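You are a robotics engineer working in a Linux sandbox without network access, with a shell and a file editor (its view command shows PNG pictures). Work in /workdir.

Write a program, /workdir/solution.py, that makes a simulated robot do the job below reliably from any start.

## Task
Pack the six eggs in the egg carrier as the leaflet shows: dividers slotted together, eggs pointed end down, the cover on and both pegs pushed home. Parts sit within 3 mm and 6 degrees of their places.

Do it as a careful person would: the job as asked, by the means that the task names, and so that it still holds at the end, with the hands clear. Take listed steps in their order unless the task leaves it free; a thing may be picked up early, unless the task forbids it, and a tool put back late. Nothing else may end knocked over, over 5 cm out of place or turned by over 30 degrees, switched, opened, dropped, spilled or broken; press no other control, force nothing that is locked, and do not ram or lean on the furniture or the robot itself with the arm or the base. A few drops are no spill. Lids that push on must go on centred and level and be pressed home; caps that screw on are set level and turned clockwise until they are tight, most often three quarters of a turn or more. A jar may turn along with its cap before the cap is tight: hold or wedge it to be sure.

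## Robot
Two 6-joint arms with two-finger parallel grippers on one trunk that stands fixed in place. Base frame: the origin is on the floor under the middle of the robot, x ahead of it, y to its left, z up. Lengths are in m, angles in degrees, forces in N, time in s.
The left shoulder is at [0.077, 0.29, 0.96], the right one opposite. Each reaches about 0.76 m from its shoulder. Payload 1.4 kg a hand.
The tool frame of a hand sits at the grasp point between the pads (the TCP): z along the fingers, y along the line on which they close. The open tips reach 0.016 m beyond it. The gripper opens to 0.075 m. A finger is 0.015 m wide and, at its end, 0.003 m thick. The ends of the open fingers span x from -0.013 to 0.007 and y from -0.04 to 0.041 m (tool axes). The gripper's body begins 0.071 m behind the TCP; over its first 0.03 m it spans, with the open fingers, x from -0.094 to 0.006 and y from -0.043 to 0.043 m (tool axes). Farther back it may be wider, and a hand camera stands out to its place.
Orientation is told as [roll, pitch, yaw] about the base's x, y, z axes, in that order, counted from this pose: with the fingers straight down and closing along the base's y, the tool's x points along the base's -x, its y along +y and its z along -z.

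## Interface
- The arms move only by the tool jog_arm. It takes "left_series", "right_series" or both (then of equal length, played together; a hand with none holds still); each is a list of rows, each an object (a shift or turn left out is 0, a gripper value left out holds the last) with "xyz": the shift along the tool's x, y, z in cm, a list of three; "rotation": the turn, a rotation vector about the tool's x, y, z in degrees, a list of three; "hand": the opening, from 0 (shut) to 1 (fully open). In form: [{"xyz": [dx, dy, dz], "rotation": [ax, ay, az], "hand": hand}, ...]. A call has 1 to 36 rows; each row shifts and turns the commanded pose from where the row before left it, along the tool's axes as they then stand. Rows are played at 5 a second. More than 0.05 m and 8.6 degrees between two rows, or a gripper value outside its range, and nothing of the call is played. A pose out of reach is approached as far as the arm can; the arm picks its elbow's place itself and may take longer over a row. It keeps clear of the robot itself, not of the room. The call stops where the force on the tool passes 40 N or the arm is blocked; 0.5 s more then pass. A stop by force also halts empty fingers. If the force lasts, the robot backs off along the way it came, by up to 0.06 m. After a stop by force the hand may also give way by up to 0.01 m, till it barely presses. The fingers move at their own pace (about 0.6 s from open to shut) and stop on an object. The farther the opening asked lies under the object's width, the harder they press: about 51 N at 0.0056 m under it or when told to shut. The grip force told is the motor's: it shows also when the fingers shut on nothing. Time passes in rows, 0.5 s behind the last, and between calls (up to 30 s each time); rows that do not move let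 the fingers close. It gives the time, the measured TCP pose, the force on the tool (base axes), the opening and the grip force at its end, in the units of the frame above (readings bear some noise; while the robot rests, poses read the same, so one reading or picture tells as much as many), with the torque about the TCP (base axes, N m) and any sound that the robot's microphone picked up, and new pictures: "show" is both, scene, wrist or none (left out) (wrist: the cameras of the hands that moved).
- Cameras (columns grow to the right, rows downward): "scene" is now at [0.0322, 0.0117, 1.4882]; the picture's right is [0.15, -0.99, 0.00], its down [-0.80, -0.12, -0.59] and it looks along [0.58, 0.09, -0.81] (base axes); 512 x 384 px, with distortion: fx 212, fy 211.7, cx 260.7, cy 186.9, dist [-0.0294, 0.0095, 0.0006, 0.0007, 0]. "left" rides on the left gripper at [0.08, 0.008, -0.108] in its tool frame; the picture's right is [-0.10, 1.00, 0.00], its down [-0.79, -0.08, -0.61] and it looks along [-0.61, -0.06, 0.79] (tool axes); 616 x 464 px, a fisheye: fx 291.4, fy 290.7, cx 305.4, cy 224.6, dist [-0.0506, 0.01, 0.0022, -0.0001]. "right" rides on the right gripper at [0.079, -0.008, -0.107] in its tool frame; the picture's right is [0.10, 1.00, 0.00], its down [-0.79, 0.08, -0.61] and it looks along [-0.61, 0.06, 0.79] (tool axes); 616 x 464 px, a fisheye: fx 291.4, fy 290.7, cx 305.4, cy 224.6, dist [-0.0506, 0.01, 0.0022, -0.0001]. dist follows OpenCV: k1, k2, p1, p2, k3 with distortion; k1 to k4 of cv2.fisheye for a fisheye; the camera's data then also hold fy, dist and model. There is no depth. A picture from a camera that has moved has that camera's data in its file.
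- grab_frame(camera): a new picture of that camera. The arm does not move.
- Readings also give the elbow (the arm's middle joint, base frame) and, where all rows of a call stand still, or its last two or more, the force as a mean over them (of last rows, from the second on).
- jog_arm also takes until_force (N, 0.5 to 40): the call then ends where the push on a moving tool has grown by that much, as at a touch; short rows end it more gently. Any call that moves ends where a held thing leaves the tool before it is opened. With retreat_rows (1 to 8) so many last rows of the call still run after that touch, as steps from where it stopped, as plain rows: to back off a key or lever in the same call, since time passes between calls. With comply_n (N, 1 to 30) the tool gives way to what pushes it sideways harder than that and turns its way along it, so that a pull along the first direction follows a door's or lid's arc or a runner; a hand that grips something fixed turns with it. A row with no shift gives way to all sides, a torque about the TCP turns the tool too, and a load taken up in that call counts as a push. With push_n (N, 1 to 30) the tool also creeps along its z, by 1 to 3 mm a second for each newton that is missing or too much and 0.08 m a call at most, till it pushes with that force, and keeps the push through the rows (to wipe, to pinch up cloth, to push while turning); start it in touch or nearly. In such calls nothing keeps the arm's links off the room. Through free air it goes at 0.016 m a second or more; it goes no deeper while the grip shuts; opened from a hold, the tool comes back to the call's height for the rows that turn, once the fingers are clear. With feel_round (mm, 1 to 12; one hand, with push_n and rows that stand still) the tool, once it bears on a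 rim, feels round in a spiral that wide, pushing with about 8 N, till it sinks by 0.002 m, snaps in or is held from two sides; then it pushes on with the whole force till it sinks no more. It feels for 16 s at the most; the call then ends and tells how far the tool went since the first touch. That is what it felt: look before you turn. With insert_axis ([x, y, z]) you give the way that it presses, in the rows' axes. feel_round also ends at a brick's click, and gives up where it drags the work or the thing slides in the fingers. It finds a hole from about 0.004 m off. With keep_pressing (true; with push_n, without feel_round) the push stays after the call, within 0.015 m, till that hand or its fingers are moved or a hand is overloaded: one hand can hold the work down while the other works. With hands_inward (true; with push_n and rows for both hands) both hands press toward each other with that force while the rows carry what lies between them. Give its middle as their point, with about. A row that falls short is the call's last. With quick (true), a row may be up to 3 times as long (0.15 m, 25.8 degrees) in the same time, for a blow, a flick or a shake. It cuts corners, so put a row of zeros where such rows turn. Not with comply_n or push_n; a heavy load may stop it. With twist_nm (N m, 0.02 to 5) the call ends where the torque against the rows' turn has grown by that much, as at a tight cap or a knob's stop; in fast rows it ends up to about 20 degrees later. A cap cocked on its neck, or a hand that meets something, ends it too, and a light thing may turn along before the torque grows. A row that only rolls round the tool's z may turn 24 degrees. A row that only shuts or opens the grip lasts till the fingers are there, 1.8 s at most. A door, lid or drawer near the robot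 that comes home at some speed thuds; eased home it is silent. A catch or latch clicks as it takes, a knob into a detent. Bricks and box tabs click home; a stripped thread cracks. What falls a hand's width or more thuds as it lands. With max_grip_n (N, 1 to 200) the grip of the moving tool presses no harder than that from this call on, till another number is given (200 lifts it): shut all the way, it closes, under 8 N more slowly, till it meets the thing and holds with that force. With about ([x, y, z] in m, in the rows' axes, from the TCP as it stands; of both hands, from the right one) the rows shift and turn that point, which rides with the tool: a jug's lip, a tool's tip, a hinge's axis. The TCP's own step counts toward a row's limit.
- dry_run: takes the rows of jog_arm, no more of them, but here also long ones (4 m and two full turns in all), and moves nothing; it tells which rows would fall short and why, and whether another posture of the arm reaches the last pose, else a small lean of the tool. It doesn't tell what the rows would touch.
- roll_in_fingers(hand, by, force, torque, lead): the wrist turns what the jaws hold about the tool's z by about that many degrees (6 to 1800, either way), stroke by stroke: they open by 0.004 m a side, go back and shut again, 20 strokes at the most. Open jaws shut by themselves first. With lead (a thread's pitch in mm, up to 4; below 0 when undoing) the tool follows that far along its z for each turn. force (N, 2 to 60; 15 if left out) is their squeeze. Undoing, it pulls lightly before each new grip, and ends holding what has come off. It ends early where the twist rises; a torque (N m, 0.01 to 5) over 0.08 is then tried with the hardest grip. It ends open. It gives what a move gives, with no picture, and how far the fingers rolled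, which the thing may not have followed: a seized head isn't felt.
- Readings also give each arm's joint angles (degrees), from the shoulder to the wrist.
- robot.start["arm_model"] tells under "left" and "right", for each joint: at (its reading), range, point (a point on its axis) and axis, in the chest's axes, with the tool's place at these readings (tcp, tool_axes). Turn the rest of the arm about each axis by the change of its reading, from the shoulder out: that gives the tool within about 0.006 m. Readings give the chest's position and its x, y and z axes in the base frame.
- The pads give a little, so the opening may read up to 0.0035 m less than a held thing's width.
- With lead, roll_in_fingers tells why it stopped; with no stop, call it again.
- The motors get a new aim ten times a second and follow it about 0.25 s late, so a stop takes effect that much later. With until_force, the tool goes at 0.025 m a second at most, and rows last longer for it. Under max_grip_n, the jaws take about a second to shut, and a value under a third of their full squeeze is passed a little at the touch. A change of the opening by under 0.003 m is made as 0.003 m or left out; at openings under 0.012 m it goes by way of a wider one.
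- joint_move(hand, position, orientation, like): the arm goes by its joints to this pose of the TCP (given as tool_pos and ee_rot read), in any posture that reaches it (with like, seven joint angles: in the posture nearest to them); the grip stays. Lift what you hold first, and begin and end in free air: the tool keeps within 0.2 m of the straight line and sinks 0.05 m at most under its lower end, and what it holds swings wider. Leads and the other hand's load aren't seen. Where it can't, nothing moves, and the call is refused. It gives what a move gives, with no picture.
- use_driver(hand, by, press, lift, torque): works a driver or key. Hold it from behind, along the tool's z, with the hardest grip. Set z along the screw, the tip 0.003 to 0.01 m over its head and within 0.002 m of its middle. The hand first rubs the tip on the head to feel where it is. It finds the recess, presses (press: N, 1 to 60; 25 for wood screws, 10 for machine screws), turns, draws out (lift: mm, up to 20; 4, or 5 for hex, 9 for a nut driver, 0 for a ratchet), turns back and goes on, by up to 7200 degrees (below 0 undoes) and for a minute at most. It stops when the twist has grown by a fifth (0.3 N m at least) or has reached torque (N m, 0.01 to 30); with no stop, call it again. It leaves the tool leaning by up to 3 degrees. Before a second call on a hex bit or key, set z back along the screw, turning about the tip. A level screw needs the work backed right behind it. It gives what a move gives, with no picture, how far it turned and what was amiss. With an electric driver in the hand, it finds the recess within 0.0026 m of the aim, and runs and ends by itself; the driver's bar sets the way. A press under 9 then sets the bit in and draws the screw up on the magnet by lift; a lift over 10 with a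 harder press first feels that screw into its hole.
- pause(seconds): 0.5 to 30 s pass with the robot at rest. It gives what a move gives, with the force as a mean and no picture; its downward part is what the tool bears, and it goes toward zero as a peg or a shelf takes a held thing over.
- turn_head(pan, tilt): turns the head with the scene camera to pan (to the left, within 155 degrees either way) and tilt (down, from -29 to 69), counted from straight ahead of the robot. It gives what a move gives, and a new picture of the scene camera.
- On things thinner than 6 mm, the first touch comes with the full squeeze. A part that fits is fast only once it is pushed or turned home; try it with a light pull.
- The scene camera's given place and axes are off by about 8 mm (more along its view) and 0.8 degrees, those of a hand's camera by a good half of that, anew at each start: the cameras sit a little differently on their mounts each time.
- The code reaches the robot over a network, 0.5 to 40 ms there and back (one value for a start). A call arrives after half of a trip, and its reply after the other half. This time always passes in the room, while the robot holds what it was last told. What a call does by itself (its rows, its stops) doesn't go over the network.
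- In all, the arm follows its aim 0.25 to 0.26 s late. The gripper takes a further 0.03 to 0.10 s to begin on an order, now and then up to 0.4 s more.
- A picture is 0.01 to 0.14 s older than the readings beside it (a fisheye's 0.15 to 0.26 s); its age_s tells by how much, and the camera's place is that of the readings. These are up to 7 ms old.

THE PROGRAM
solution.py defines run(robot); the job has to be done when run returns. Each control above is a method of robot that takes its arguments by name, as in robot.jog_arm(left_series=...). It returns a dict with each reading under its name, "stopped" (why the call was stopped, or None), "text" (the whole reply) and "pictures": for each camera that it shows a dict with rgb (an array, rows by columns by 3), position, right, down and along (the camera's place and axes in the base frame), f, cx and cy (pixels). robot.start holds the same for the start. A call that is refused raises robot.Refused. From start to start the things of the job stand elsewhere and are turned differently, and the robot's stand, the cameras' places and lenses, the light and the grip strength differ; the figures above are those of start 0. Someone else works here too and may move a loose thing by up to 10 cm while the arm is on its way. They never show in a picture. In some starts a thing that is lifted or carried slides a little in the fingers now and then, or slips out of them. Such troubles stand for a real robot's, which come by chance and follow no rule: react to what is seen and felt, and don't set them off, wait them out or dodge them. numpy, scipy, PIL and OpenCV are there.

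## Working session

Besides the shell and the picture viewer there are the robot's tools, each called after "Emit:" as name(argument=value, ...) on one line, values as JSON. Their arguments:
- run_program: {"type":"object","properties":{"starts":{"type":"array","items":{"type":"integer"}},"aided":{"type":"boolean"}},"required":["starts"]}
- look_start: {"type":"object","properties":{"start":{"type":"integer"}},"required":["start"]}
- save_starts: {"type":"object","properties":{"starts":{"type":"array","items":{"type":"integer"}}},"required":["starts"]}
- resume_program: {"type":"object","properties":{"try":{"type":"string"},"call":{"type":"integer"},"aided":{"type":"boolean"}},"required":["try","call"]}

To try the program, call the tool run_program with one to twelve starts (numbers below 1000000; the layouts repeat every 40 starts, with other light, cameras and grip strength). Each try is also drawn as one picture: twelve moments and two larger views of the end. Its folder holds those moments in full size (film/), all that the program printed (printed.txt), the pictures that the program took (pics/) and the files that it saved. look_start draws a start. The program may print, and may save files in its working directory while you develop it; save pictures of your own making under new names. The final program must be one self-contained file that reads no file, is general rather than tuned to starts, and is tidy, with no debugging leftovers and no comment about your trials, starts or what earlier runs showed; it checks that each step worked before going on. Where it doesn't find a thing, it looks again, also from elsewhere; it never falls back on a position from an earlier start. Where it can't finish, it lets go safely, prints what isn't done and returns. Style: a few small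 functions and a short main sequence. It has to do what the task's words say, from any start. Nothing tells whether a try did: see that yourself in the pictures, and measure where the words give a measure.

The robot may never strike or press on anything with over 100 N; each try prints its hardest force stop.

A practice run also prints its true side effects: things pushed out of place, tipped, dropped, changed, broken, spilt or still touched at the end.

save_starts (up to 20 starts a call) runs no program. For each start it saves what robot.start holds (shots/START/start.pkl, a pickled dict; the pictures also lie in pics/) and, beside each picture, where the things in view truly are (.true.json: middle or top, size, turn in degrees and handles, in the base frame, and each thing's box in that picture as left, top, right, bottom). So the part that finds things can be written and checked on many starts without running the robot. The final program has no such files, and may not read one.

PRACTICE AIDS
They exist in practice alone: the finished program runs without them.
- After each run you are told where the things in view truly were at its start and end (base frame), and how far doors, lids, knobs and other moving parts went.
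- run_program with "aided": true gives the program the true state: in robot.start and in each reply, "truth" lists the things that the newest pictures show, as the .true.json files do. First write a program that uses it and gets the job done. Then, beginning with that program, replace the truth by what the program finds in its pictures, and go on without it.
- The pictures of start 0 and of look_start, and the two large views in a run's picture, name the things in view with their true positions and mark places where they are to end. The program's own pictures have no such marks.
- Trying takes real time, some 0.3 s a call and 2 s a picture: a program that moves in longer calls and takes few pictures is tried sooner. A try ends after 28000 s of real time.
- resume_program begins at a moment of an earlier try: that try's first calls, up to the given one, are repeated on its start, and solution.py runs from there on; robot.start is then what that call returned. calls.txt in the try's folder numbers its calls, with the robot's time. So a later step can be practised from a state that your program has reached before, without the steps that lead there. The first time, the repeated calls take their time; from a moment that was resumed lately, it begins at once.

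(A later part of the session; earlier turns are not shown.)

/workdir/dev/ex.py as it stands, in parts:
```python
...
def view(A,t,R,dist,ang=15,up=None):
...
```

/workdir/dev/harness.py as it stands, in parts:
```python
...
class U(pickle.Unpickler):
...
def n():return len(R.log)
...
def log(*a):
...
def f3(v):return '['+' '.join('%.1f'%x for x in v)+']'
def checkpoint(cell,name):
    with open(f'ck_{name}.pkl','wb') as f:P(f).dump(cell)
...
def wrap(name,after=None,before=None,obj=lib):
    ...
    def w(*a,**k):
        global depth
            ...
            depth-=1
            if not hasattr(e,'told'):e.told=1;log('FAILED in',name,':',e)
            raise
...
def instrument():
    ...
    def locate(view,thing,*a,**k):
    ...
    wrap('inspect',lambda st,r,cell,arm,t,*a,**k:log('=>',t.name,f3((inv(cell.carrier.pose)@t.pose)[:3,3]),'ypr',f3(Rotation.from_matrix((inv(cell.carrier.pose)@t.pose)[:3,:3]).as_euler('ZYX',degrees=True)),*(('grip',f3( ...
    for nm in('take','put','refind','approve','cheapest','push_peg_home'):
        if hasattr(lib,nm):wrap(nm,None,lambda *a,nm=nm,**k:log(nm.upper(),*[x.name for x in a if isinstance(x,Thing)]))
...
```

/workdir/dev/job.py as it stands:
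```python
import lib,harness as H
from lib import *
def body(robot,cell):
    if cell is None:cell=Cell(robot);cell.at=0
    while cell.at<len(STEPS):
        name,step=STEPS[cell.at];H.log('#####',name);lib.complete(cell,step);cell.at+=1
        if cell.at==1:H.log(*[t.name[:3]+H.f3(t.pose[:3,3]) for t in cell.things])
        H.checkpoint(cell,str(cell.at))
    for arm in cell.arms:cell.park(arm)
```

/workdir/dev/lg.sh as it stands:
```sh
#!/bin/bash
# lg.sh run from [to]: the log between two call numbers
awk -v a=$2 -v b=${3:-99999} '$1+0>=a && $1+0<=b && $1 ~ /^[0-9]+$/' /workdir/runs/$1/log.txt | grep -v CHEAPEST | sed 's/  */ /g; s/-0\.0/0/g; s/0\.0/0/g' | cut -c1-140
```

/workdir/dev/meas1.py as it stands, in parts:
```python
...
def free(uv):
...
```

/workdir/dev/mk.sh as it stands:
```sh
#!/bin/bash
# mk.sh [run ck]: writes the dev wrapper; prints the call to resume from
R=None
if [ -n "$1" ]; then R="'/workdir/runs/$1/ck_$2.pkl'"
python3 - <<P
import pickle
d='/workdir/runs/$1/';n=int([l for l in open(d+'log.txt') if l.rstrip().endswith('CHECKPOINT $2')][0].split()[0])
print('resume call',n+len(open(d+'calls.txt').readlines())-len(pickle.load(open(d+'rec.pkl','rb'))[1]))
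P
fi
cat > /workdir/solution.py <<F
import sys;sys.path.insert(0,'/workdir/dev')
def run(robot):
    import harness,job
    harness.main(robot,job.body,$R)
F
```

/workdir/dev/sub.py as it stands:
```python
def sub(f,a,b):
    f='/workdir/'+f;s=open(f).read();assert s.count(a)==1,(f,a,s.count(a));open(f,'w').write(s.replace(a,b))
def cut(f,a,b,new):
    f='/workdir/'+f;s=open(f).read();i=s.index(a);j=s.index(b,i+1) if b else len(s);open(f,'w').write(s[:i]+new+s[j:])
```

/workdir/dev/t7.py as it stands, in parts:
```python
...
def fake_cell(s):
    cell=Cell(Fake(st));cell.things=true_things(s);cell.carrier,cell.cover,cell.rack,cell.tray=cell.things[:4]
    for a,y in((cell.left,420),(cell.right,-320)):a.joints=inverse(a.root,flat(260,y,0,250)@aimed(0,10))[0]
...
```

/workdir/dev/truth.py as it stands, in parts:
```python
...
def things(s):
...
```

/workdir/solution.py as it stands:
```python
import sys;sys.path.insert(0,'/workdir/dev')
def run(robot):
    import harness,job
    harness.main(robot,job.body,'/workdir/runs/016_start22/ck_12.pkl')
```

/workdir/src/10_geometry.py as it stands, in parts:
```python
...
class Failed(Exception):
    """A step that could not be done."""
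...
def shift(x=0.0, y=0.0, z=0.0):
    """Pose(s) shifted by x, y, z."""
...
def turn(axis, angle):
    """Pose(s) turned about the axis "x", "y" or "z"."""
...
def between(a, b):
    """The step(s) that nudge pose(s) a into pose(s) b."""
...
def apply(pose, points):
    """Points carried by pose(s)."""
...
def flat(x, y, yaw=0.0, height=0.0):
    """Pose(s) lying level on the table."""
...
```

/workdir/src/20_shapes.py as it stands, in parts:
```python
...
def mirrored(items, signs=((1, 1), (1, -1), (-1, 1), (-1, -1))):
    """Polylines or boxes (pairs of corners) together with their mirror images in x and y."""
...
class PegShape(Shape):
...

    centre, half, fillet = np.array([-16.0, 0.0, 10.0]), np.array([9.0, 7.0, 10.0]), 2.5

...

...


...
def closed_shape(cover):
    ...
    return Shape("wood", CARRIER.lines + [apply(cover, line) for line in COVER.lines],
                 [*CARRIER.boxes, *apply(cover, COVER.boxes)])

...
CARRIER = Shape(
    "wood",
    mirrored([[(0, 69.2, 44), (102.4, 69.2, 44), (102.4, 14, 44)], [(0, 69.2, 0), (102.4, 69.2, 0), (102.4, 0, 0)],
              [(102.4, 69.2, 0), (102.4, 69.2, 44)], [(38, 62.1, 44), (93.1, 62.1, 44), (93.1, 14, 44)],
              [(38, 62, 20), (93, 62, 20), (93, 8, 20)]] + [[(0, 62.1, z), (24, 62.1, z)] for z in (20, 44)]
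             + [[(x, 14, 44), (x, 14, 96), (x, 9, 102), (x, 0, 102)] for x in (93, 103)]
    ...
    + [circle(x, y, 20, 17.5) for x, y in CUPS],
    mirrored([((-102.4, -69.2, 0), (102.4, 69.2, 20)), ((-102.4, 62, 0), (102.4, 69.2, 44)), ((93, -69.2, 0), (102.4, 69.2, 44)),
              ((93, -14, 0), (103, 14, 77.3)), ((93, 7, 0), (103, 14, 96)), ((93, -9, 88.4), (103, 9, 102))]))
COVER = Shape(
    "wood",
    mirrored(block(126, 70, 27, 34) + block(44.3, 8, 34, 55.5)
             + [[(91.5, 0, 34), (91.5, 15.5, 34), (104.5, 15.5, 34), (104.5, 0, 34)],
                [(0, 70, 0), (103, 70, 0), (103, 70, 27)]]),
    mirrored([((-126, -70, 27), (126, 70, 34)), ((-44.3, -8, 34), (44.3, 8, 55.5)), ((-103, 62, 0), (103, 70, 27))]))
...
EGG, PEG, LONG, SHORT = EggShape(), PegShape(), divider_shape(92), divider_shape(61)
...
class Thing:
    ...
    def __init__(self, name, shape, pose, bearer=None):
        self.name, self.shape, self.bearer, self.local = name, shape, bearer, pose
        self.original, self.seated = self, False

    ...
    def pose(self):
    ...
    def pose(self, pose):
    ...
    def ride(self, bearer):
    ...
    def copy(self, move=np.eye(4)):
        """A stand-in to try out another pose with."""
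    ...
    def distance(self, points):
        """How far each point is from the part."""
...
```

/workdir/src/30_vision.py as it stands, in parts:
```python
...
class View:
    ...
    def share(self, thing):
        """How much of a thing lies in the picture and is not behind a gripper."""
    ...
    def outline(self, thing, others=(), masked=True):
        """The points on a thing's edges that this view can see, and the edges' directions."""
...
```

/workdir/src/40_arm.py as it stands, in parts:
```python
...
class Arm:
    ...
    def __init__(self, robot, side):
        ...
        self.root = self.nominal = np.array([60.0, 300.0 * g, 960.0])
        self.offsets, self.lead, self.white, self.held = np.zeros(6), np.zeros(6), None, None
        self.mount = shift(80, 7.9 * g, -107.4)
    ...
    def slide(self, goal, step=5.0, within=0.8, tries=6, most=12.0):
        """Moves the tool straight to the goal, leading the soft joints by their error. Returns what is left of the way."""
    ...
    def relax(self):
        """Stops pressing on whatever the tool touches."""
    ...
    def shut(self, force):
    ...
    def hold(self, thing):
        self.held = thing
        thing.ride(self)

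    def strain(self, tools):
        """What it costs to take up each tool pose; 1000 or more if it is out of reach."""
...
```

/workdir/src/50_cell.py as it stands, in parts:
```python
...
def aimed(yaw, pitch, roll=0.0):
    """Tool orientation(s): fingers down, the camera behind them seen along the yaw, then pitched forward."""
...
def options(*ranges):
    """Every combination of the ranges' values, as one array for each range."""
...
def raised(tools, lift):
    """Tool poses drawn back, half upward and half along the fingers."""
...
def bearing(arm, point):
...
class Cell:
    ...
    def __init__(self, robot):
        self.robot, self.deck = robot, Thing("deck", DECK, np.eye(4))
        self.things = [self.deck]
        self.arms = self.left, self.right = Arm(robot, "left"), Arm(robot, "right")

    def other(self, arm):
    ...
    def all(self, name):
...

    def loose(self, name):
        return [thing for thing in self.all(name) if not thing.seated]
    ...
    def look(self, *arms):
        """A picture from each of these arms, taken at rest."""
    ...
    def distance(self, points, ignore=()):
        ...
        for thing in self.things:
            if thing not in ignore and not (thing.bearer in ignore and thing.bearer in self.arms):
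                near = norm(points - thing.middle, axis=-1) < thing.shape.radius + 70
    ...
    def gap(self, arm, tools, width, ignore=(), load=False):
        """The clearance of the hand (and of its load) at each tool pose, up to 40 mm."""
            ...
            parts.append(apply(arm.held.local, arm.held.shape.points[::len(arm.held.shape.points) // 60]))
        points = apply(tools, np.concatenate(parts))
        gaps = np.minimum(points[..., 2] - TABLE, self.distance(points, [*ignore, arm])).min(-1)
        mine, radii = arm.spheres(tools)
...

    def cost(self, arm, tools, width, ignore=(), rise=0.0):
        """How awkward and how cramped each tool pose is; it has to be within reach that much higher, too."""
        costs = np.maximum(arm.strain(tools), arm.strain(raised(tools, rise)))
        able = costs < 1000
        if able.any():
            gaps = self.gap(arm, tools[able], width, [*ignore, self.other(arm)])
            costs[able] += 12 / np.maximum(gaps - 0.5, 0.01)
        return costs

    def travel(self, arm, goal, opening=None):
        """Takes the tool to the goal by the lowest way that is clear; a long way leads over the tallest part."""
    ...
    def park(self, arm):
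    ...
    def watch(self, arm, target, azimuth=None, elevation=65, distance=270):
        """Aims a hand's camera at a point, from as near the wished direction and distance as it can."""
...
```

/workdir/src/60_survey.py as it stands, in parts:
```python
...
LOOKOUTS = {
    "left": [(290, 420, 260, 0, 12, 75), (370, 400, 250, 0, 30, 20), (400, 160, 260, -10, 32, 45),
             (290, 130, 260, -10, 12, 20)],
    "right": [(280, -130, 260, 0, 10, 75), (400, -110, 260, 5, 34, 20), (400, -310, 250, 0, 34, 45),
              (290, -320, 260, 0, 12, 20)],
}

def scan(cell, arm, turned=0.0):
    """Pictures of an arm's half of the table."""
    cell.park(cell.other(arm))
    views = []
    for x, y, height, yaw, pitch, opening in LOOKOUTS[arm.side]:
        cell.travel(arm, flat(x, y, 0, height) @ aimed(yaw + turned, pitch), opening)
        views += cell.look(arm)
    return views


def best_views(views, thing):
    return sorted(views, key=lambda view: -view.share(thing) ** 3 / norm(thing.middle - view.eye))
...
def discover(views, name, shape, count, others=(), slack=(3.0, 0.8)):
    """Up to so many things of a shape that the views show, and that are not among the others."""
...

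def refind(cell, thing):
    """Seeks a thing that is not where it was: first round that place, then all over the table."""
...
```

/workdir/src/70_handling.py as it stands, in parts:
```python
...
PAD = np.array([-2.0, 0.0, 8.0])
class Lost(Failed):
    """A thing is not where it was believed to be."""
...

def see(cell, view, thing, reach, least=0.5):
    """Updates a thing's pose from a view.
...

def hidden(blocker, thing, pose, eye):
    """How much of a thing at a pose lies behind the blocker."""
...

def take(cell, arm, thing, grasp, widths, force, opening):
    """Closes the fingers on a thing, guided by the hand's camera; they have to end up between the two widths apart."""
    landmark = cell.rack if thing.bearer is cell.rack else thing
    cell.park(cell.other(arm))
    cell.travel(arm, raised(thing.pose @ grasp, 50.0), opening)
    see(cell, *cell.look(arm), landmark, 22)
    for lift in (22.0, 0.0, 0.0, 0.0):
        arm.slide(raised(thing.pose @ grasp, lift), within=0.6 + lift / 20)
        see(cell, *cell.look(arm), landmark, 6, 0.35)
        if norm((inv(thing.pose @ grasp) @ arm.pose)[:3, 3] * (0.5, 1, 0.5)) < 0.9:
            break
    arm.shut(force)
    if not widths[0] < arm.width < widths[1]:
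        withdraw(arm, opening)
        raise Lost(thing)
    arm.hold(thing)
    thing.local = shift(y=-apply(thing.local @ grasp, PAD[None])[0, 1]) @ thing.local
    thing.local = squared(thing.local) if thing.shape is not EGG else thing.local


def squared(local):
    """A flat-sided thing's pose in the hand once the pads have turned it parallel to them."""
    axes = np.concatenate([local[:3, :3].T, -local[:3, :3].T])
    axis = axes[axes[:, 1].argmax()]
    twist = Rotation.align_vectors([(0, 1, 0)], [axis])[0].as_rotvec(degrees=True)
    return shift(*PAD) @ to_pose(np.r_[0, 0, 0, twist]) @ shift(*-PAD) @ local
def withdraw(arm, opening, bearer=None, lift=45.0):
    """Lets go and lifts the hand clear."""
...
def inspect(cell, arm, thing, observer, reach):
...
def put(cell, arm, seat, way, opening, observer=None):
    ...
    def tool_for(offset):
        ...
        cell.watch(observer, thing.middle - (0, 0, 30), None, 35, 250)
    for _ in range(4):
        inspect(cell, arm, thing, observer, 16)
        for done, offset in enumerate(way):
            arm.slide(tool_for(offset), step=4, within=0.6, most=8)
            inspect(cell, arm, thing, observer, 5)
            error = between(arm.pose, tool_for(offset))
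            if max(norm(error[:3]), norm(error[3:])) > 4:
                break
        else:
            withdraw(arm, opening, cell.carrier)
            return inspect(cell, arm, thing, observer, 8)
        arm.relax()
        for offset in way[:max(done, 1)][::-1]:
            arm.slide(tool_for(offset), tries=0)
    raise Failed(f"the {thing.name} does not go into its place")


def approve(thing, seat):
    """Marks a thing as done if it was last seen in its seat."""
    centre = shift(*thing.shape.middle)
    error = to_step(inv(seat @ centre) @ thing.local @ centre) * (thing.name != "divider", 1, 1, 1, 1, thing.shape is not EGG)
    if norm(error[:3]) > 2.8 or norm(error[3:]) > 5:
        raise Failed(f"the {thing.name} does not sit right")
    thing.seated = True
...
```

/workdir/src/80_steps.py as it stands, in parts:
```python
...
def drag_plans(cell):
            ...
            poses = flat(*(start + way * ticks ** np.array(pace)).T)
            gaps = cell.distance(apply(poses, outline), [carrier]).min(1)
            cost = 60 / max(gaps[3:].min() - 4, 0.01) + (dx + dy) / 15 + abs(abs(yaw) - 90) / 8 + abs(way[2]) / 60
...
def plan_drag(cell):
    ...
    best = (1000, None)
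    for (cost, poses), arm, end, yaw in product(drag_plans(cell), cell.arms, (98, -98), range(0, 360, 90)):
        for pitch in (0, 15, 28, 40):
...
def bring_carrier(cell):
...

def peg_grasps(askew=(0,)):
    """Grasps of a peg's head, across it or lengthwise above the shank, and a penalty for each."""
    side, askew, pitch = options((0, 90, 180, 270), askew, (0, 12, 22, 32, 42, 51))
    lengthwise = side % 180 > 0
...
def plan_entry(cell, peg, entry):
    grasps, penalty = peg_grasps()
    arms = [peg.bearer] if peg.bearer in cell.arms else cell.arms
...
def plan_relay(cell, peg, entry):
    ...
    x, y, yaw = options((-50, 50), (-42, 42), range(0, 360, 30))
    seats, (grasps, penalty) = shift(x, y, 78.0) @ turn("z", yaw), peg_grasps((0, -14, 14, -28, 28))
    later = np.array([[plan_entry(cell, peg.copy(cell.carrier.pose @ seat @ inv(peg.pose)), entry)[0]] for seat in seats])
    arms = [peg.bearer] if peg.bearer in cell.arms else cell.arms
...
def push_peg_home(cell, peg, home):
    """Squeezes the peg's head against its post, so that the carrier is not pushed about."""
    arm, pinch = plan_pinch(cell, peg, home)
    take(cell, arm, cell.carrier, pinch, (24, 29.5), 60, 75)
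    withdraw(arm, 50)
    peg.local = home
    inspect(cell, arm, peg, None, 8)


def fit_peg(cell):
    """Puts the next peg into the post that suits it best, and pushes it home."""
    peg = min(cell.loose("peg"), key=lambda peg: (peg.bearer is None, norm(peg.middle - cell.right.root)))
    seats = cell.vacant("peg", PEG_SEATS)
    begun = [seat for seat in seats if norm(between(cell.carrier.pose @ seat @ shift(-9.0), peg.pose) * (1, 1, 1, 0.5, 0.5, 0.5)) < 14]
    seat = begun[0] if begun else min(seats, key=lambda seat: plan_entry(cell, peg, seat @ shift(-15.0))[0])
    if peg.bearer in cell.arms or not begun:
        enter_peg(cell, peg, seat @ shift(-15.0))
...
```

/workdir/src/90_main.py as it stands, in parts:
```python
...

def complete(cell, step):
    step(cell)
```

View /workdir/pics/m.png

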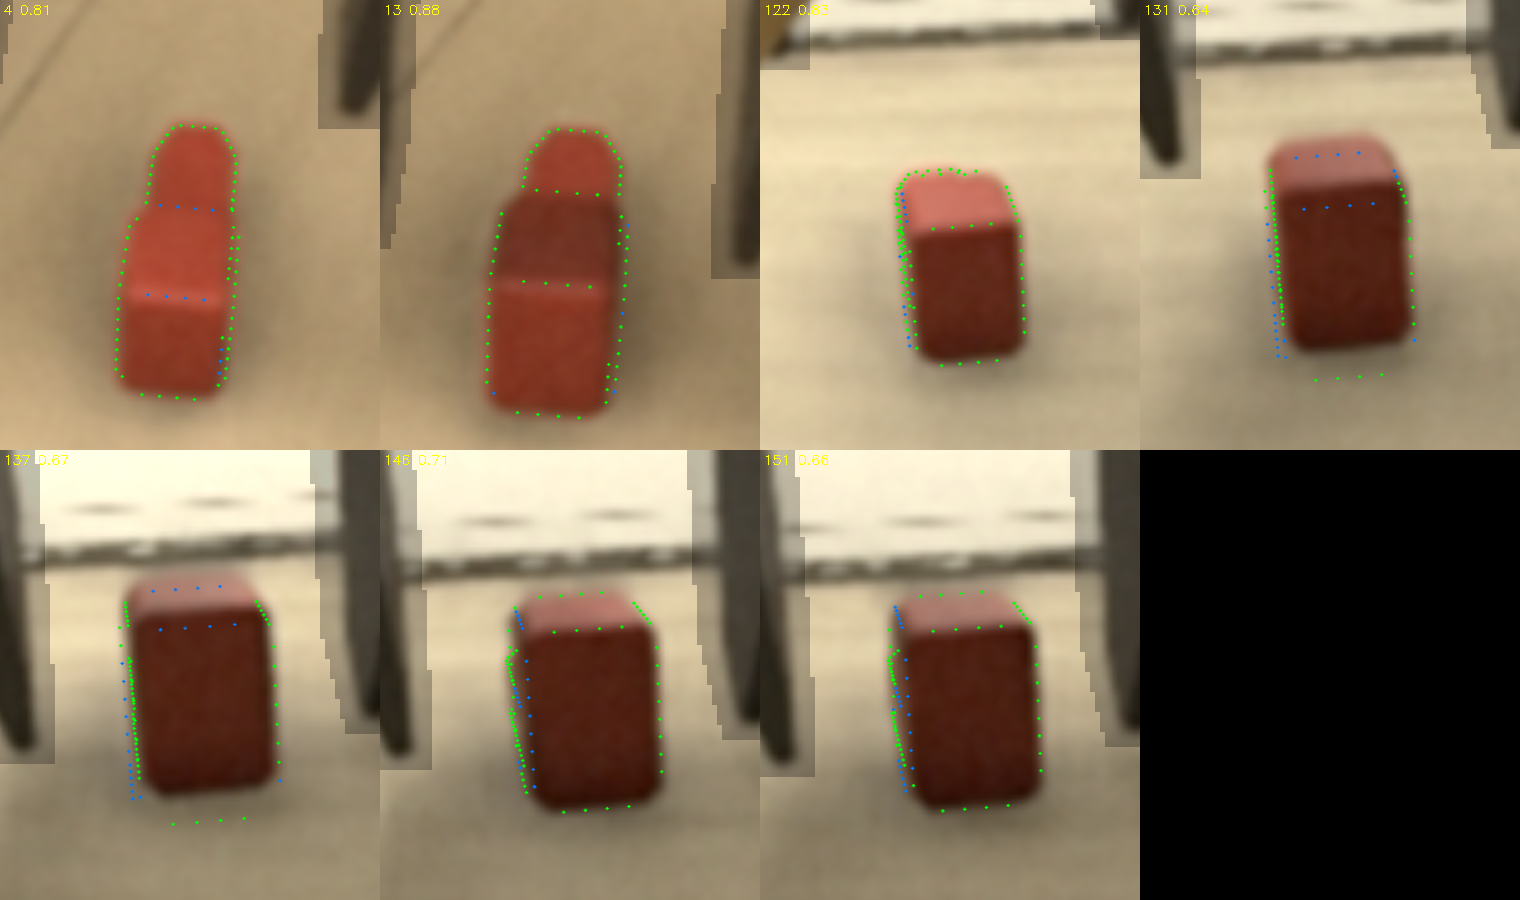

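```bash
cd /workdir && PYTHONPATH=dev python3 - <<'E'
from sub import *
sub('src/20_shapes.py','np.array([9.0, 7.0, 10.0]), 2.5','np.array([9.0, 7.0, 10.0]), 2.2')
sub('src/20_shapes.py','''    mirrored([((-102.4, -69.2, 0), (102.4, 69.2, 20)), ((-102.4, 62, 0), (102.4, 69.2, 44)), ((93, -69.2, 0), (102.4, 69.2, 44)),
              ((93, -14, 0), (103, 14, 77.3)), ((93, 7, 0), (103, 14, 96)), ((93, -9, 88.4), (103, 9, 102))]))''','''    mirrored([((-102.4, -69.2, 0), (102.4, 69.2, 20)), ((-102.4, 62, 0), (102.4, 69.2, 44)),
              ((93, -69.2, 0), (102.4, 69.2, 44)), ((93, -14, 44), (103, 14, 77.3)), ((93, 7, 44), (103, 14, 96)),
              ((93, -9, 88.4), (103, 9, 102))]))''')
sub('src/20_shapes.py','''[*CARRIER.boxes, *apply(cover, COVER.boxes)])''','''[*CARRIER.boxes, *apply(cover, COVER.boxes), ((-93, -62.5, 20), (93, 62.5, 71))])''')
sub('src/20_shapes.py','''        self.original, self.seated = self, False''','''        self.original, self.seated, self.taken_from = self, False, None''')

# ---- planning: the way in has to be clear, too
cut('src/50_cell.py','    def cost(','    def travel','''    def cost(self, arm, tools, width, ignore=(), rise=0.0):
        """How awkward and how cramped each tool pose is, together with the way to it from that much higher."""
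        costs = np.maximum(arm.strain(tools), arm.strain(raised(tools, rise)))
        able = costs < 1000
        if able.any():
            gaps = [self.gap(arm, raised(tools[able], up), width, [*ignore, self.other(arm)]) for up in (0, 25, 50)]
            costs[able] += 12 / np.maximum(np.min(gaps, 0) - 0.5, 0.01)
        return costs

''')
sub('src/50_cell.py','''    def loose(self, name):''','''    def free_arms(self):
        return [arm for arm in self.arms if not arm.held]

    def riders(self, bearer):
        return [thing for thing in self.things if thing.bearer is bearer]

    def loose(self, name):''')
sub('src/50_cell.py','''            if thing not in ignore and not (thing.bearer in ignore and thing.bearer in self.arms):''','''            if thing not in ignore:''')
sub('src/50_cell.py','''self.distance(points, [*ignore, arm])).min(-1)''','''self.distance(points, [*ignore, *held])).min(-1)''')
sub('src/50_cell.py','''        points = apply(tools, np.concatenate(parts))
''','''        points, held = apply(tools, np.concatenate(parts)), [hand.held for hand in self.arms if hand in (arm, *ignore)]
''')

cut('src/70_handling.py','def see(','def hidden','''def shallow(thing, eye):
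    """Whether a small thing is seen so flatly that its place on the ground cannot be told."""
    return thing.shape.radius < 30 and (eye - thing.middle)[2] < 0.47 * norm(eye - thing.middle)


def see(cell, view, thing, reach, least=0.5):
    """Updates a thing's pose from a view. What a hand holds can only slide and turn between the pads.

    One picture tells a small thing's distance badly, so that changes only as far as it has also moved sideways.
    """
    start, middle = thing.pose, thing.middle
    if isinstance(thing.bearer, Arm):
        plane = thing.bearer.pose @ shift(*PAD) @ turn("x", 90.0)
        score = locate(view, thing, reach, 0 if thing.shape.radius < 30 else reach, cell.things, (0.4, 0.4), plane)
    elif shallow(thing, view.eye):
        score = locate(view, thing, reach, 0, cell.things, frame=shift(*middle - view.eye) @ view.pose)
    else:
        score = locate(view, thing, reach, 30 * reach / thing.shape.radius, cell.things)
    if score < least:
        thing.pose = start
        raise Lost(thing)
    if thing.shape.radius < 30:
        moved, ray = thing.middle - middle, (thing.middle - view.eye) / norm(thing.middle - view.eye)
        most = 0.7 + 2 * norm(np.cross(moved, ray))
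        thing.pose = shift(*ray * (np.clip(moved @ ray, -most, most) - moved @ ray)) @ thing.pose


''')
cut('src/70_handling.py','def take(','def squared','''def take(cell, arm, thing, grasp, widths, force, opening):
    """Closes the fingers on a thing, guided by the hand's camera; they have to end up between the two widths apart."""
    landmark = thing.bearer if thing.name == "divider" and thing.bearer else thing
    cell.park(cell.other(arm))
    if shallow(thing, (thing.pose @ grasp @ arm.mount)[:3, 3]):
        cell.watch(arm, thing.middle, None, 55, 210)
        see(cell, *cell.look(arm), thing, 22)
    cell.travel(arm, raised(thing.pose @ grasp, 50.0), opening)
    see(cell, *cell.look(arm), landmark, 22)
    for lift in (22.0, 0.0, 0.0, 0.0):
        arm.slide(raised(thing.pose @ grasp, lift), within=0.6 + lift / 20)
        see(cell, *cell.look(arm), landmark, 6, 0.35)
        if norm((inv(thing.pose @ grasp) @ arm.pose)[:3, 3] * (0.5, 1, 0.5)) < 0.9:
            break
    arm.shut(force)
    if not widths[0] < arm.width < widths[1]:
        withdraw(arm, opening)
        raise Lost(thing)
    thing.taken_from = thing.pose
    arm.hold(thing)
    thing.local = shift(y=-apply(thing.local @ grasp, PAD[None])[0, 1]) @ thing.local
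    thing.local = squared(thing.local) if thing.shape is not EGG else thing.local


''')
sub('src/40_arm.py','''        self.held = thing
        thing.ride(self)
''','''        self.held, self.span = thing, self.width
        thing.ride(self)

    def has_dropped(self):
        return self.held is not None and self.width < 0.5 * self.span
''')
sub('src/40_arm.py','''        self.offsets, self.lead, self.white, self.held = np.zeros(6), np.zeros(6), None, None''','''        self.offsets, self.lead, self.white, self.held, self.span = np.zeros(6), np.zeros(6), None, None, 0.0''')
cut('src/70_handling.py','    for _ in range(4):\n        inspect','def approve','''    for _ in range(4):
        inspect(cell, arm, thing, observer, 16)
        passed = []
        try:
            for offset in way:
                arm.slide(tool_for(offset), step=4, within=0.6, most=8)
                inspect(cell, arm, thing, observer, 5)
                error = between(arm.pose, tool_for(offset))
                if max(norm(error[:3]), norm(error[3:])) > 4:
                    break
                passed.append(offset)
        finally:
            if len(passed) < len(way):
                arm.relax()
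                for offset in passed[::-1] or way[:1]:
                    arm.slide(tool_for(offset), tries=0)
        if len(passed) == len(way):
            withdraw(arm, opening, cell.carrier)
            return inspect(cell, arm, thing, observer, 8)
    raise Failed(f"the {thing.name} does not go into its place")


''')
sub('src/80_steps.py','cell.distance(apply(poses, outline), [carrier])','cell.distance(apply(poses, outline), [carrier, *cell.riders(carrier)])')
sub('src/80_steps.py','product(drag_plans(cell), cell.arms,','product(drag_plans(cell), cell.free_arms(),')
sub('src/80_steps.py','''def peg_grasps(askew=(0,)):
    """Grasps of a peg's head, across it or lengthwise above the shank, and a penalty for each."""
    side, askew, pitch = options((0, 90, 180, 270), askew, (0, 12, 22, 32, 42, 51))''','''def peg_grasps(askew, pitches):
    """Grasps of a peg's head, across it or lengthwise above the shank, and a penalty for each."""
    side, askew, pitch = options((0, 90, 180, 270), askew, pitches)''')
sub('src/80_steps.py','grasps, penalty = peg_grasps()','grasps, penalty = peg_grasps((0,), (0, 12, 22))')
sub('src/80_steps.py','''    seats, (grasps, penalty) = shift(x, y, 78.0) @ turn("z", yaw), peg_grasps((0, -14, 14, -28, 28))
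''','''    seats = shift(x, y, 78.0) @ turn("z", yaw)
    grasps, penalty = peg_grasps((0, -14, 14, -28, 28), (0, 12, 22, 32, 42, 51))
''')
E
cat dev/t9.py
```

```text
from t8 import *
for s in map(int,sys.argv[1:]) if sys.argv[1:] else range(40):
    cell=fake_cell(s);C=cell.carrier;C.pose=plan_drag(cell)[3][-1];r=['%d (%d,%d)'%(s,*C.pose[:2,3])]
    cell.things=[t for t in cell.things if t.name not in('egg','cover')];C.shape=closed_shape(shift(z=44.))
    homes=list(turn('z',np.array([0,180.]))@shift(96,0,78)@turn('z',180.));t0=time.time()
    for peg in cell.all('peg'):
        P=[plan_entry(cell,peg,h@shift(-15.)) for h in homes];i=int(np.argmin([p[0] for p in P]));c,arm,g,seat=P[i];h=homes.pop(i)
        if c>20:
            c,arm,g,seat=plan_relay(cell,peg,h@shift(-15.));r.append('RELAY c%d '%c+desc(arm,peg.pose@g)+' y%d'%heading(g@DOWN));peg.bearer,peg.local=C,seat
            c,arm,g,seat=plan_entry(cell,peg,h@shift(-15.))
        r.append('c%d '%c+desc(arm,C.pose@seat@g)+' y%d'%heading(g@DOWN));peg.bearer,peg.local=C,h@shift(-15.)
        a,p=plan_pinch(cell,peg,h);r.append('P '+desc(a,C.pose@p))
    print(' | '.join(r),'%.0fs'%(time.time()-t0))
```

```bash
cd /workdir && grep shut runs/018_start22/log.txt; PYTHONPATH=dev python3 - <<'E'
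from sub import *
cut('src/70_handling.py','def take(','    arm.shut(force)','''def approach(cell, arm, thing, grasp, opening):
    """Brings the open fingers round a thing, guided by the hand's camera."""
    landmark = thing.bearer if thing.name == "divider" and thing.bearer else thing
    cell.park(cell.other(arm))
    if shallow(thing, (thing.pose @ grasp @ arm.mount)[:3, 3]):
        cell.watch(arm, thing.middle, None, 55, 210)
        see(cell, *cell.look(arm), thing, 22)
    cell.travel(arm, raised(thing.pose @ grasp, 50.0), opening)
    see(cell, *cell.look(arm), landmark, 22)
    for lift in (22.0, 0.0, 0.0, 0.0):
        arm.slide(raised(thing.pose @ grasp, lift), within=0.6 + lift / 20)
        see(cell, *cell.look(arm), landmark, 6, 0.35)
        if norm((inv(thing.pose @ grasp) @ arm.pose)[:3, 3] * (0.5, 1, 0.5)) < 0.9:
            break


def take(cell, arm, thing, grasp, widths, force, opening):
    """Closes the fingers on a thing; they have to end up between the two widths apart."""
    approach(cell, arm, thing, grasp, opening)
''')
cut('src/80_steps.py','    arm, pinch = plan_pinch','def fit_peg','''    arm, pinch = plan_pinch(cell, peg, home)
    for _ in range(3):
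        approach(cell, arm, cell.carrier, pinch, 75)
        arm.shut(60)
        span = arm.width
        withdraw(arm, span + 20)
        if 24 < span < 29.5:
            peg.local = home
            return inspect(cell, arm, peg, None, 8)
        pinch = shift(z=2.0 if span > 24 else -2.0) @ pinch
    raise Lost(peg)


''')
cut('src/60_survey.py','def scan(','def best_views','''def scan(cell, arm, turned=0.0):
    """Pictures of an arm's half of the table."""
    cell.park(cell.other(arm))
    views = []
    for x, y, height, yaw, pitch, opening in LOOKOUTS[arm.side]:
        cell.travel(arm, flat(x, y, 0, height) @ aimed(yaw + turned, pitch), None if arm.held else opening)
        views += cell.look(arm)
    return views


''')
cut('src/60_survey.py','def refind(',None,'''def look_round(cell, place):
    """Two pictures of a place from the nearer hand that is free."""
    arm = min(cell.free_arms(), key=lambda arm: norm(place - arm.root))
    cell.park(cell.other(arm))
    views = []
    for azimuth in (-30, 30):
        cell.watch(arm, place, bearing(arm, place) + azimuth, 65, 330)
        views += cell.look(arm)
    return views


def is_gone(cell, views, thing):
    """Whether the views show a thing's place clearly, and the thing is not there."""
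    views = [view for view in views if norm(thing.middle - view.eye) < 480 and view.share(thing) > 0.9
             and len(view.outline(thing, cell.things)[0]) > 0.8 * len(view.outline(thing)[0])]
    return bool(views) and all(locate(view, thing.copy(), 12, 8, cell.things, (3, 0.8)) < 0.5 for view in views)


def refind(cell, lost):
    """Seeks a thing that is not where it was, and all else that turns out to be gone: first nearby, then all over."""
    views = look_round(cell, lost.middle)
    missing = [lost] + [thing for thing in cell.things[1:] if thing is not lost and thing.bearer is None
                        and is_gone(cell, views, thing)]
    for turned in (0, 30, None):
        for thing in sorted(missing, key=lambda thing: -thing.shape.radius):
            others = [other for other in cell.things if other not in missing and other.bearer not in missing]
            for found in discover(views, thing.name, thing.shape, 1, others):
                flipped = thing.shape.symmetry == 180 and found.pose[:3, 0] @ thing.pose[:3, 0] < 0
                thing.bearer, thing.local = None, found.pose @ turn("z", 180.0 * flipped)
                missing.remove(thing)
        if lost not in missing:
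            return
        if turned is None:
            raise Failed(f"the {lost.name} cannot be found")
        views += [view for arm in cell.arms for view in scan(cell, arm, turned)]
''')
cut('src/90_main.py','def complete(',None,'''def recover(cell, trouble):
    """Lifts the hands clear and finds out anew where things are."""
    lost = trouble.thing if isinstance(trouble, Lost) else None
    for arm in cell.arms:
        if arm.has_dropped() or arm.held is cell.carrier:
            lost = arm.held
            withdraw(arm, arm.span + 12)
        elif arm.pose[2, 3] < TABLE + 130:
            arm.relax()
            arm.slide(raised(arm.pose, 40.0), step=7, tries=0)
    if lost and lost.bearer not in cell.arms:
        refind(cell, lost)
    if lost is cell.carrier:
        bring_carrier(cell)


def complete(cell, step):
    """Does a step; after trouble it looks again and takes the step up from where things then are."""
    trouble = None
    for _ in range(5):
        try:
            if trouble:
                recover(cell, trouble)
            return step(cell)
        except Failed as new:
            trouble = new
    raise trouble
''')
sub('src/50_cell.py','''        self.things = [self.deck]
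''','''        self.things, self.carrier = [self.deck], None
''')
sub('dev/harness.py',"('take','put','refind','approve','cheapest','push_peg_home')","('take','put','refind','approve','push_peg_home','recover','bring_carrier')")
sub('dev/harness.py',"def checkpoint(cell,name):","def note(*a):print(n(),*a)\ndef checkpoint(cell,name):")
sub('dev/harness.py',"e.told=1;log('FAILED in',name,':',e)","e.told=1;log('FAILED in',name,':',e);note(STEP[0],'/',name,':',e)")
sub('dev/harness.py',"last={}","last={};STEP=['']")
sub('dev/job.py',"H.log('#####',name);","H.log('#####',name);H.STEP[0]=name;")
E
sed -i 's/cell.things=true_things(s);cell.carrier,cell.cover,cell.rack,cell.tray=cell.things\[:4\]/cell.things+=true_things(s);cell.carrier,cell.cover,cell.rack,cell.tray=cell.things[1:5]/' dev/t7.py
cd dev && (OMP_NUM_THREADS=1 python3 t9.py $(seq 0 19) > /tmp/a & OMP_NUM_THREADS=1 python3 t9.py $(seq 20 39) > /tmp/b; wait; cat /tmp/a /tmp/b | sed 's/ | P [^|]*//g; s/ s-\?[0-9]*//g' | cut -c1-150)
```

```text
  21    shut r 13.4
 107      shut r 27.1
 152    shut l 13.5
0 (399,40) | RELAY c3019 l t32 r-142 y180 | c9 r t11 r122 y-90| RELAY c19 r t21 r69 y-90 | c9 l t11 r157 y90
1 (349,140) | RELAY c21 r t42 r43 y90 | c9 l t0 r179 y90| c10 r t21 r124 y-90
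2 (330,90) | RELAY c21 r t21 r69 y180 | c9 r t11 r144 y-90| RELAY c18 r t21 r165 y-90 | c9 l t0 r189 y90
3 (330,0) | c15 r t21 r59 y180| c9 r t11 r197 y-90
4 (399,90) | RELAY c23 r t42 r22 y-90 | c9 r t11 r95 y-90| RELAY c20 r t32 r60 y-90 | c9 l t11 r172 y90
5 (399,0) | c16 r t21 r17 y180| c10 r t21 r179 y-90
6 (399,40) | c10 r t21 r158 y-90| RELAY c18 r t11 r46 y90 | c9 l t11 r157 y90
7 (349,40) | RELAY c25 r t42 r16 y180 | c9 r t11 r161 y-90| RELAY c20 r t32 r57 y-90 | c9 l t11 r200 y90
8 (330,40) | c14 r t21 r27 y180| c9 r t11 r176 y0
9 (349,0) | c9 r t11 r181 y0| c12 r t21 r32 y90
10 (349,0) | c11 r t21 r217 y-90| RELAY c19 r t21 r31 y-90 | c9 l t11 r182 y90
11 (399,90) | c11 r t11 r95 y0| RELAY c28 r t51 r24 y76 | c9 l t0 r125 y90
12 (349,90) | RELAY c20 r t32 r36 y90 | c9 l t11 r79 y-90| RELAY c18 r t21 r48 y90 | c9 l t0 r171 y90
13 (399,90) | RELAY c23 r t42 r31 y0 | c9 l t11 r166 y0| c10 r t21 r128 y-90
14 (330,90) | RELAY c20 r t21 r146 y180 | c9 l t11 r233 y90| c9 r t11 r144 y-90
15 (330,0) | c10 r t21 r217 y0| RELAY c18 r t11 r54 y-90 | c9 l t11 r197 y90
16 (330,140) | c10 r t21 r143 y0| RELAY c18 r t21 r54 y-90 | c9 l t0 r197 y90
17 (330,0) | c9 r t11 r197 y0| RELAY c18 r t11 r81 y-90 | c9 l t11 r197 y90
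18 (330,115) | c11 r t0 r93 y-90| RELAY c18 r t21 r189 y-90 | c9 l t0 r194 y90
19 (330,140) | c13 l t11 r242 y90| c9 r t11 r112 y0
20 (399,0) | RELAY c30 r t51 r28 y14 | c9 r t11 r141 y-90| c16 r t21 r17 y180
21 (399,0) | c14 r t0 r117 y0| RELAY c19 r t11 r61 y-90 | c10 l t11 r141 y90
22 (330,90) | c10 r t11 r146 y0| RELAY c18 r t21 r226 y90 | c9 l t0 r189 y90
23 (349,0) | c11 r t11 r181 y0| c16 r t21 r48 y180
24 (399,40) | RELAY c22 r t32 r51 y180 | c9 r t11 r122 y-90| RELAY c20 r t32 r40 y-90 | c9 l t11 r157 y90
25 (330,0) | c10 r t11 r197 y-90| c14 r t21 r41 y90
26 (330,90) | c10 r t21 r174 y0| RELAY c18 r t21 r76 y-90 | c9 l t0 r189 y90
27 (330,0) | c12 r t11 r197 y0| c11 r t21 r41 y90
28 (349,0) | c9 r t0 r141 y-90| c11 r t21 r32 y90
29 (399,90) | RELAY c19 r t21 r61 y90 | c10 r t21 r120 y0| RELAY c22 r t42 r29 y-90 | c9 l t11 r172 y90
30 (349,40) | RELAY c20 r t32 r36 y90 | c9 l t0 r157 y90| c9 r t11 r161 y0
31 (330,115) | c18 r t21 r154 y-90| RELAY c19 r t32 r78 y90 | c9 l t0 r194 y90
32 (330,0) | c10 r t0 r157 y-90| c18 r t11 r23 y180
33 (330,90) | c11 r t11 r146 y0| RELAY c18 r t21 r107 y-90 | c9 l t0 r189 y90
34 (349,0) | c10 r t21 r200 y0| c17 r t21 r48 y180
35 (330,40) | c9 r t21 r200 y0| c16 r t21 r27 y180
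36 (399,0) | RELAY c24 r t42 r26 y0 | c9 l t11 r139 y0| c10 r t21 r156 y0
37 (399,90) | RELAY c28 r t51 r31 y-76 | c9 r t11 r95 y-90| RELAY c22 r t42 r44 y-90 | c9 l t11 r172 y90
38 (330,140) | RELAY c22 r t42 r51 y-90 | c9 l t11 r127 y-90| RELAY c19 r t11 r80 y-90 | c9 l t0 r197 y90
39 (330,90) | c9 r t11 r146 y0| RELAY c20 r t32 r46 y-90 | c9 l t0 r189 y90
```

```bash
cd /workdir && dev/mk.sh
```

```text
(no output)
```

Emit:
run_program(starts=[1,2,3,4,5,6], aided=true)

```text
start 1: the program ran to its end; ended at 1430 s after 1599 calls; force stops 0; side effects: none; picture: runs/019_start1/film.png
truly, at the start (base frame, m): egg carrier middle [0.532, 0.185, 0.791], turned -123.0 degrees; long divider middle [0.51, 0.49, 0.76], turned -90.0 degrees; short divider middle [0.56, 0.49, 0.76], turned -90.0 degrees; short divider middle [0.61, 0.49, 0.76], turned -90.0 degrees; brown egg middle [0.347, -0.025, 0.774], turned -90.0 degrees; brown egg middle [0.534, -0.038, 0.768], turned 23.0 degrees; brown egg middle [0.347, -0.1, 0.774], turned -90.0 degrees; brown egg middle [0.422, -0.1, 0.774], turned -90.0 degrees; brown egg middle [0.412, -0.253, 0.768], turned -151.0 degrees; brown egg middle [0.422, -0.175, 0.774], turned -90.0 degrees; carrier cover middle [0.389, 0.484, 0.768], turned 80.0 degrees; locking peg middle [0.617, -0.01, 0.75], turned 119.0 degrees; locking peg middle [0.517, -0.19, 0.75], turned -58.0 degrees
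truly, at the end (base frame, m): egg carrier middle [0.355, 0.139, 0.791], turned -90.0 degrees; carrier cover middle [0.353, 0.138, 0.812], turned -90.0 degrees; locking peg middle [0.355, 0.235, 0.828], turned 90.0 degrees; locking peg middle [0.354, 0.043, 0.828], turned -90.0 degrees
1172 the cover / put : the cover does not go into its place
cpu 83

start 2: the program ran to its end; ended at 1312 s after 1449 calls; force stops 0; side effects: none; picture: runs/019_start2/film.png
truly, at the start (base frame, m): egg carrier middle [0.479, 0.166, 0.791], turned -172.0 degrees; long divider middle [0.46, 0.44, 0.76], turned -90.0 degrees; short divider middle [0.51, 0.44, 0.76], turned -90.0 degrees; short divider middle [0.56, 0.44, 0.76], turned -90.0 degrees; brown egg middle [0.297, -0.075, 0.774], turned -90.0 degrees; brown egg middle [0.517, 0.012, 0.768], turned 145.0 degrees; brown egg middle [0.297, -0.15, 0.774], turned -90.0 degrees; brown egg middle [0.372, -0.15, 0.774], turned -90.0 degrees; brown egg middle [0.297, -0.225, 0.774], turned -90.0 degrees; brown egg middle [0.372, -0.225, 0.774], turned -90.0 degrees; carrier cover middle [0.319, 0.429, 0.768], turned -111.0 degrees; locking peg middle [0.496, -0.078, 0.75], turned 77.0 degrees; locking peg middle [0.475, -0.248, 0.75], turned -75.0 degrees; leaflet middle [0.742, 0.047, 0.873], turned -98.0 degrees
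truly, at the end (base frame, m): egg carrier middle [0.331, 0.091, 0.791], turned 90.0 degrees; carrier cover middle [0.33, 0.09, 0.812], turned 90.0 degrees; locking peg middle [0.329, 0.187, 0.828], turned 90.0 degrees; locking peg middle [0.331, -0.005, 0.828], turned -89.0 degrees
412 divider 3 of 3 / approve : the divider does not sit right
cpu 81

start 3: the program ran to its end; ended at 935 s after 994 calls; force stops 0; side effects: none; picture: runs/019_start3/film.png
truly, at the start (base frame, m): egg carrier middle [0.399, -0.029, 0.791], turned -21.0 degrees; long divider middle [0.46, 0.29, 0.76], turned -90.0 degrees; short divider middle [0.51, 0.29, 0.76], turned -90.0 degrees; short divider middle [0.56, 0.29, 0.76], turned -90.0 degrees; brown egg middle [0.297, -0.225, 0.774], turned -90.0 degrees; brown egg middle [0.372, -0.225, 0.774], turned -90.0 degrees; brown egg middle [0.297, -0.3, 0.774], turned -90.0 degrees; brown egg middle [0.372, -0.3, 0.774], turned -90.0 degrees; brown egg middle [0.297, -0.375, 0.774], turned -90.0 degrees; brown egg middle [0.372, -0.375, 0.774], turned -90.0 degrees; carrier cover middle [0.315, 0.404, 0.768], turned -104.0 degrees; locking peg middle [0.587, -0.15, 0.75], turned 50.0 degrees; locking peg middle [0.448, -0.393, 0.75], turned -95.0 degrees
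truly, at the end (base frame, m): egg carrier middle [0.331, -0.002, 0.791], turned -90.0 degrees; long divider middle [0.331, -0.002, 0.772], turned -90.0 degrees; short divider middle [0.331, -0.033, 0.772], turned 180.0 degrees; short divider middle [0.332, 0.029, 0.772], turned 179.0 degrees; brown egg middle [0.362, 0.06, 0.774], turned -54.0 degrees; brown egg middle [0.3, 0.06, 0.774], turned 11.0 degrees; brown egg middle [0.362, -0.002, 0.774], turned 120.0 degrees; brown egg middle [0.3, -0.002, 0.774], turned 11.0 degrees; brown egg middle [0.362, -0.064, 0.774], turned 101.0 degrees; brown egg middle [0.3, -0.064, 0.774], turned -61.0 degrees; carrier cover middle [0.315, 0.404, 0.768], turned -104.0 degrees; locking peg middle [0.587, -0.15, 0.75], turned 50.0 degrees; locking peg middle [0.448, -0.393, 0.75], turned -95.0 degrees
442 divider 3 of 3 / approve : the divider does not sit right
987 egg 6 of 6 / approve : the egg does not sit right
EXC Failed('the egg or its place is out of reach')
cpu 63

start 4: the program ran to its end; ended at 427 s after 418 calls; force stops 0; side effects: none; picture: runs/019_start4/film.png
truly, at the start (base frame, m): egg carrier middle [0.553, 0.156, 0.791], turned -52.0 degrees; long divider middle [0.56, 0.44, 0.76], turned -90.0 degrees; short divider middle [0.61, 0.44, 0.76], turned -90.0 degrees; short divider middle [0.66, 0.44, 0.76], turned -90.0 degrees; brown egg middle [0.397, -0.075, 0.774], turned -90.0 degrees; brown egg middle [0.472, -0.075, 0.774], turned -90.0 degrees; brown egg middle [0.397, -0.15, 0.774], turned -90.0 degrees; brown egg middle [0.472, -0.15, 0.774], turned -90.0 degrees; brown egg middle [0.397, -0.225, 0.774], turned -90.0 degrees; brown egg middle [0.472, -0.225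, 0.774], turned -90.0 degrees; carrier cover middle [0.411, 0.432, 0.768], turned 85.0 degrees; locking peg middle [0.653, -0.041, 0.75], turned -86.0 degrees; locking peg middle [0.614, -0.177, 0.75], turned -70.0 degrees
truly, at the end (base frame, m): egg carrier middle [0.353, 0.064, 0.791], turned -68.0 degrees; long divider middle [0.354, 0.064, 0.772], turned 112.0 degrees; short divider middle [0.365, 0.035, 0.772], turned 22.0 degrees; short divider middle [0.406, 0.181, 0.772], turned 17.0 degrees; brown egg middle [0.397, -0.075, 0.774], turned -90.0 degrees; brown egg middle [0.472, -0.075, 0.774], turned -90.0 degrees; brown egg middle [0.397, -0.15, 0.774], turned -90.0 degrees; brown egg middle [0.472, -0.15, 0.774], turned -90.0 degrees; brown egg middle [0.397, -0.225, 0.774], turned -90.0 degrees; brown egg middle [0.472, -0.225, 0.774], turned -90.0 degrees; carrier cover middle [0.411, 0.432, 0.768], turned 85.0 degrees; locking peg middle [0.653, -0.041, 0.75], turned -86.0 degrees; locking peg middle [0.614, -0.177, 0.75], turned -70.0 degrees
403 divider 3 of 3 / travel : the left arm was stopped: stopped in row 29 (left hand): the held thing left the tool; the commanded pose is now the measured one
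EXC Failed('the divider or its place is out of reach')
cpu 53

start 5: the program ran to its end; ended at 765 s after 454 calls; force stops 0; side effects: none; picture: runs/019_start5/film.png
truly, at the start (base frame, m): egg carrier middle [0.494, 0.03, 0.791], turned 169.0 degrees; long divider middle [0.56, 0.34, 0.76], turned -90.0 degrees; short divider middle [0.61, 0.34, 0.76], turned -90.0 degrees; short divider middle [0.66, 0.34, 0.76], turned -90.0 degrees; brown egg middle [0.397, -0.175, 0.774], turned -90.0 degrees; brown egg middle [0.472, -0.175, 0.774], turned -90.0 degrees; brown egg middle [0.397, -0.25, 0.774], turned -90.0 degrees; brown egg middle [0.472, -0.25, 0.774], turned -90.0 degrees; brown egg middle [0.56, -0.407, 0.768], turned 106.0 degrees; brown egg middle [0.472, -0.325, 0.774], turned -90.0 degrees; carrier cover middle [0.443, 0.294, 0.768], turned -93.0 degrees; locking peg middle [0.543, -0.101, 0.75], turned 73.0 degrees; locking peg middle [0.588, -0.234, 0.75], turned -88.0 degrees
truly, at the end (base frame, m): egg carrier middle [0.494, 0.03, 0.791], turned 169.0 degrees; long divider middle [0.56, 0.34, 0.76], turned -90.0 degrees; short divider middle [0.61, 0.34, 0.76], turned -90.0 degrees; short divider middle [0.66, 0.34, 0.76], turned -90.0 degrees; brown egg middle [0.397, -0.175, 0.774], turned -90.0 degrees; brown egg middle [0.472, -0.175, 0.774], turned -90.0 degrees; brown egg middle [0.397, -0.25, 0.774], turned -90.0 degrees; brown egg middle [0.472, -0.25, 0.774], turned -90.0 degrees; brown egg middle [0.56, -0.407, 0.768], turned 106.0 degrees; brown egg middle [0.472, -0.325, 0.774], turned -90.0 degrees; carrier cover middle [0.443, 0.294, 0.768], turned -93.0 degrees; locking peg middle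 [0.543, -0.101, 0.75], turned 73.0 degrees; locking peg middle [0.588, -0.234, 0.75], turned -88.0 degrees
EXC Failed('0 of 1 found: cover')
cpu 169

start 6: the program ran to its end; ended at 299 s after 272 calls; force stops 0; side effects: none; picture: runs/019_start6/film.png
truly, at the start (base frame, m): egg carrier middle [0.554, 0.059, 0.791], turned -145.0 degrees; long divider middle [0.56, 0.39, 0.76], turned -90.0 degrees; short divider middle [0.61, 0.39, 0.76], turned -90.0 degrees; short divider middle [0.66, 0.39, 0.76], turned -90.0 degrees; brown egg middle [0.397, -0.125, 0.774], turned -90.0 degrees; brown egg middle [0.472, -0.125, 0.774], turned -90.0 degrees; brown egg middle [0.397, -0.2, 0.774], turned -90.0 degrees; brown egg middle [0.472, -0.2, 0.774], turned -90.0 degrees; brown egg middle [0.397, -0.275, 0.774], turned -90.0 degrees; brown egg middle [0.472, -0.275, 0.774], turned -90.0 degrees; carrier cover middle [0.437, 0.427, 0.768], turned -100.0 degrees; locking peg middle [0.563, -0.133, 0.75], turned -105.0 degrees; locking peg middle [0.564, -0.266, 0.75], turned 135.0 degrees
truly, at the end (base frame, m): egg carrier middle [0.399, 0.031, 0.791], turned -91.0 degrees; long divider middle [0.399, 0.031, 0.772], turned 89.0 degrees; short divider middle [0.609, 0.39, 0.76], turned -90.0 degrees; short divider middle [0.66, 0.39, 0.76], turned -90.0 degrees; brown egg middle [0.397, -0.125, 0.774], turned -90.0 degrees; brown egg middle [0.472, -0.125, 0.774], turned -90.0 degrees; brown egg middle [0.397, -0.2, 0.774], turned -90.0 degrees; brown egg middle [0.472, -0.2, 0.774], turned -90.0 degrees; brown egg middle [0.397, -0.275, 0.774], turned -90.0 degrees; brown egg middle [0.472, -0.275, 0.774], turned -90.0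 degrees; carrier cover middle [0.437, 0.427, 0.768], turned -100.0 degrees; locking peg middle [0.563, -0.133, 0.75], turned -105.0 degrees; locking peg middle [0.564, -0.266, 0.75], turned 135.0 degrees
256 divider 2 of 3 / inspect : the divider is not where it was
EXC Failed('the divider or its place is out of reach')
cpu 41
```

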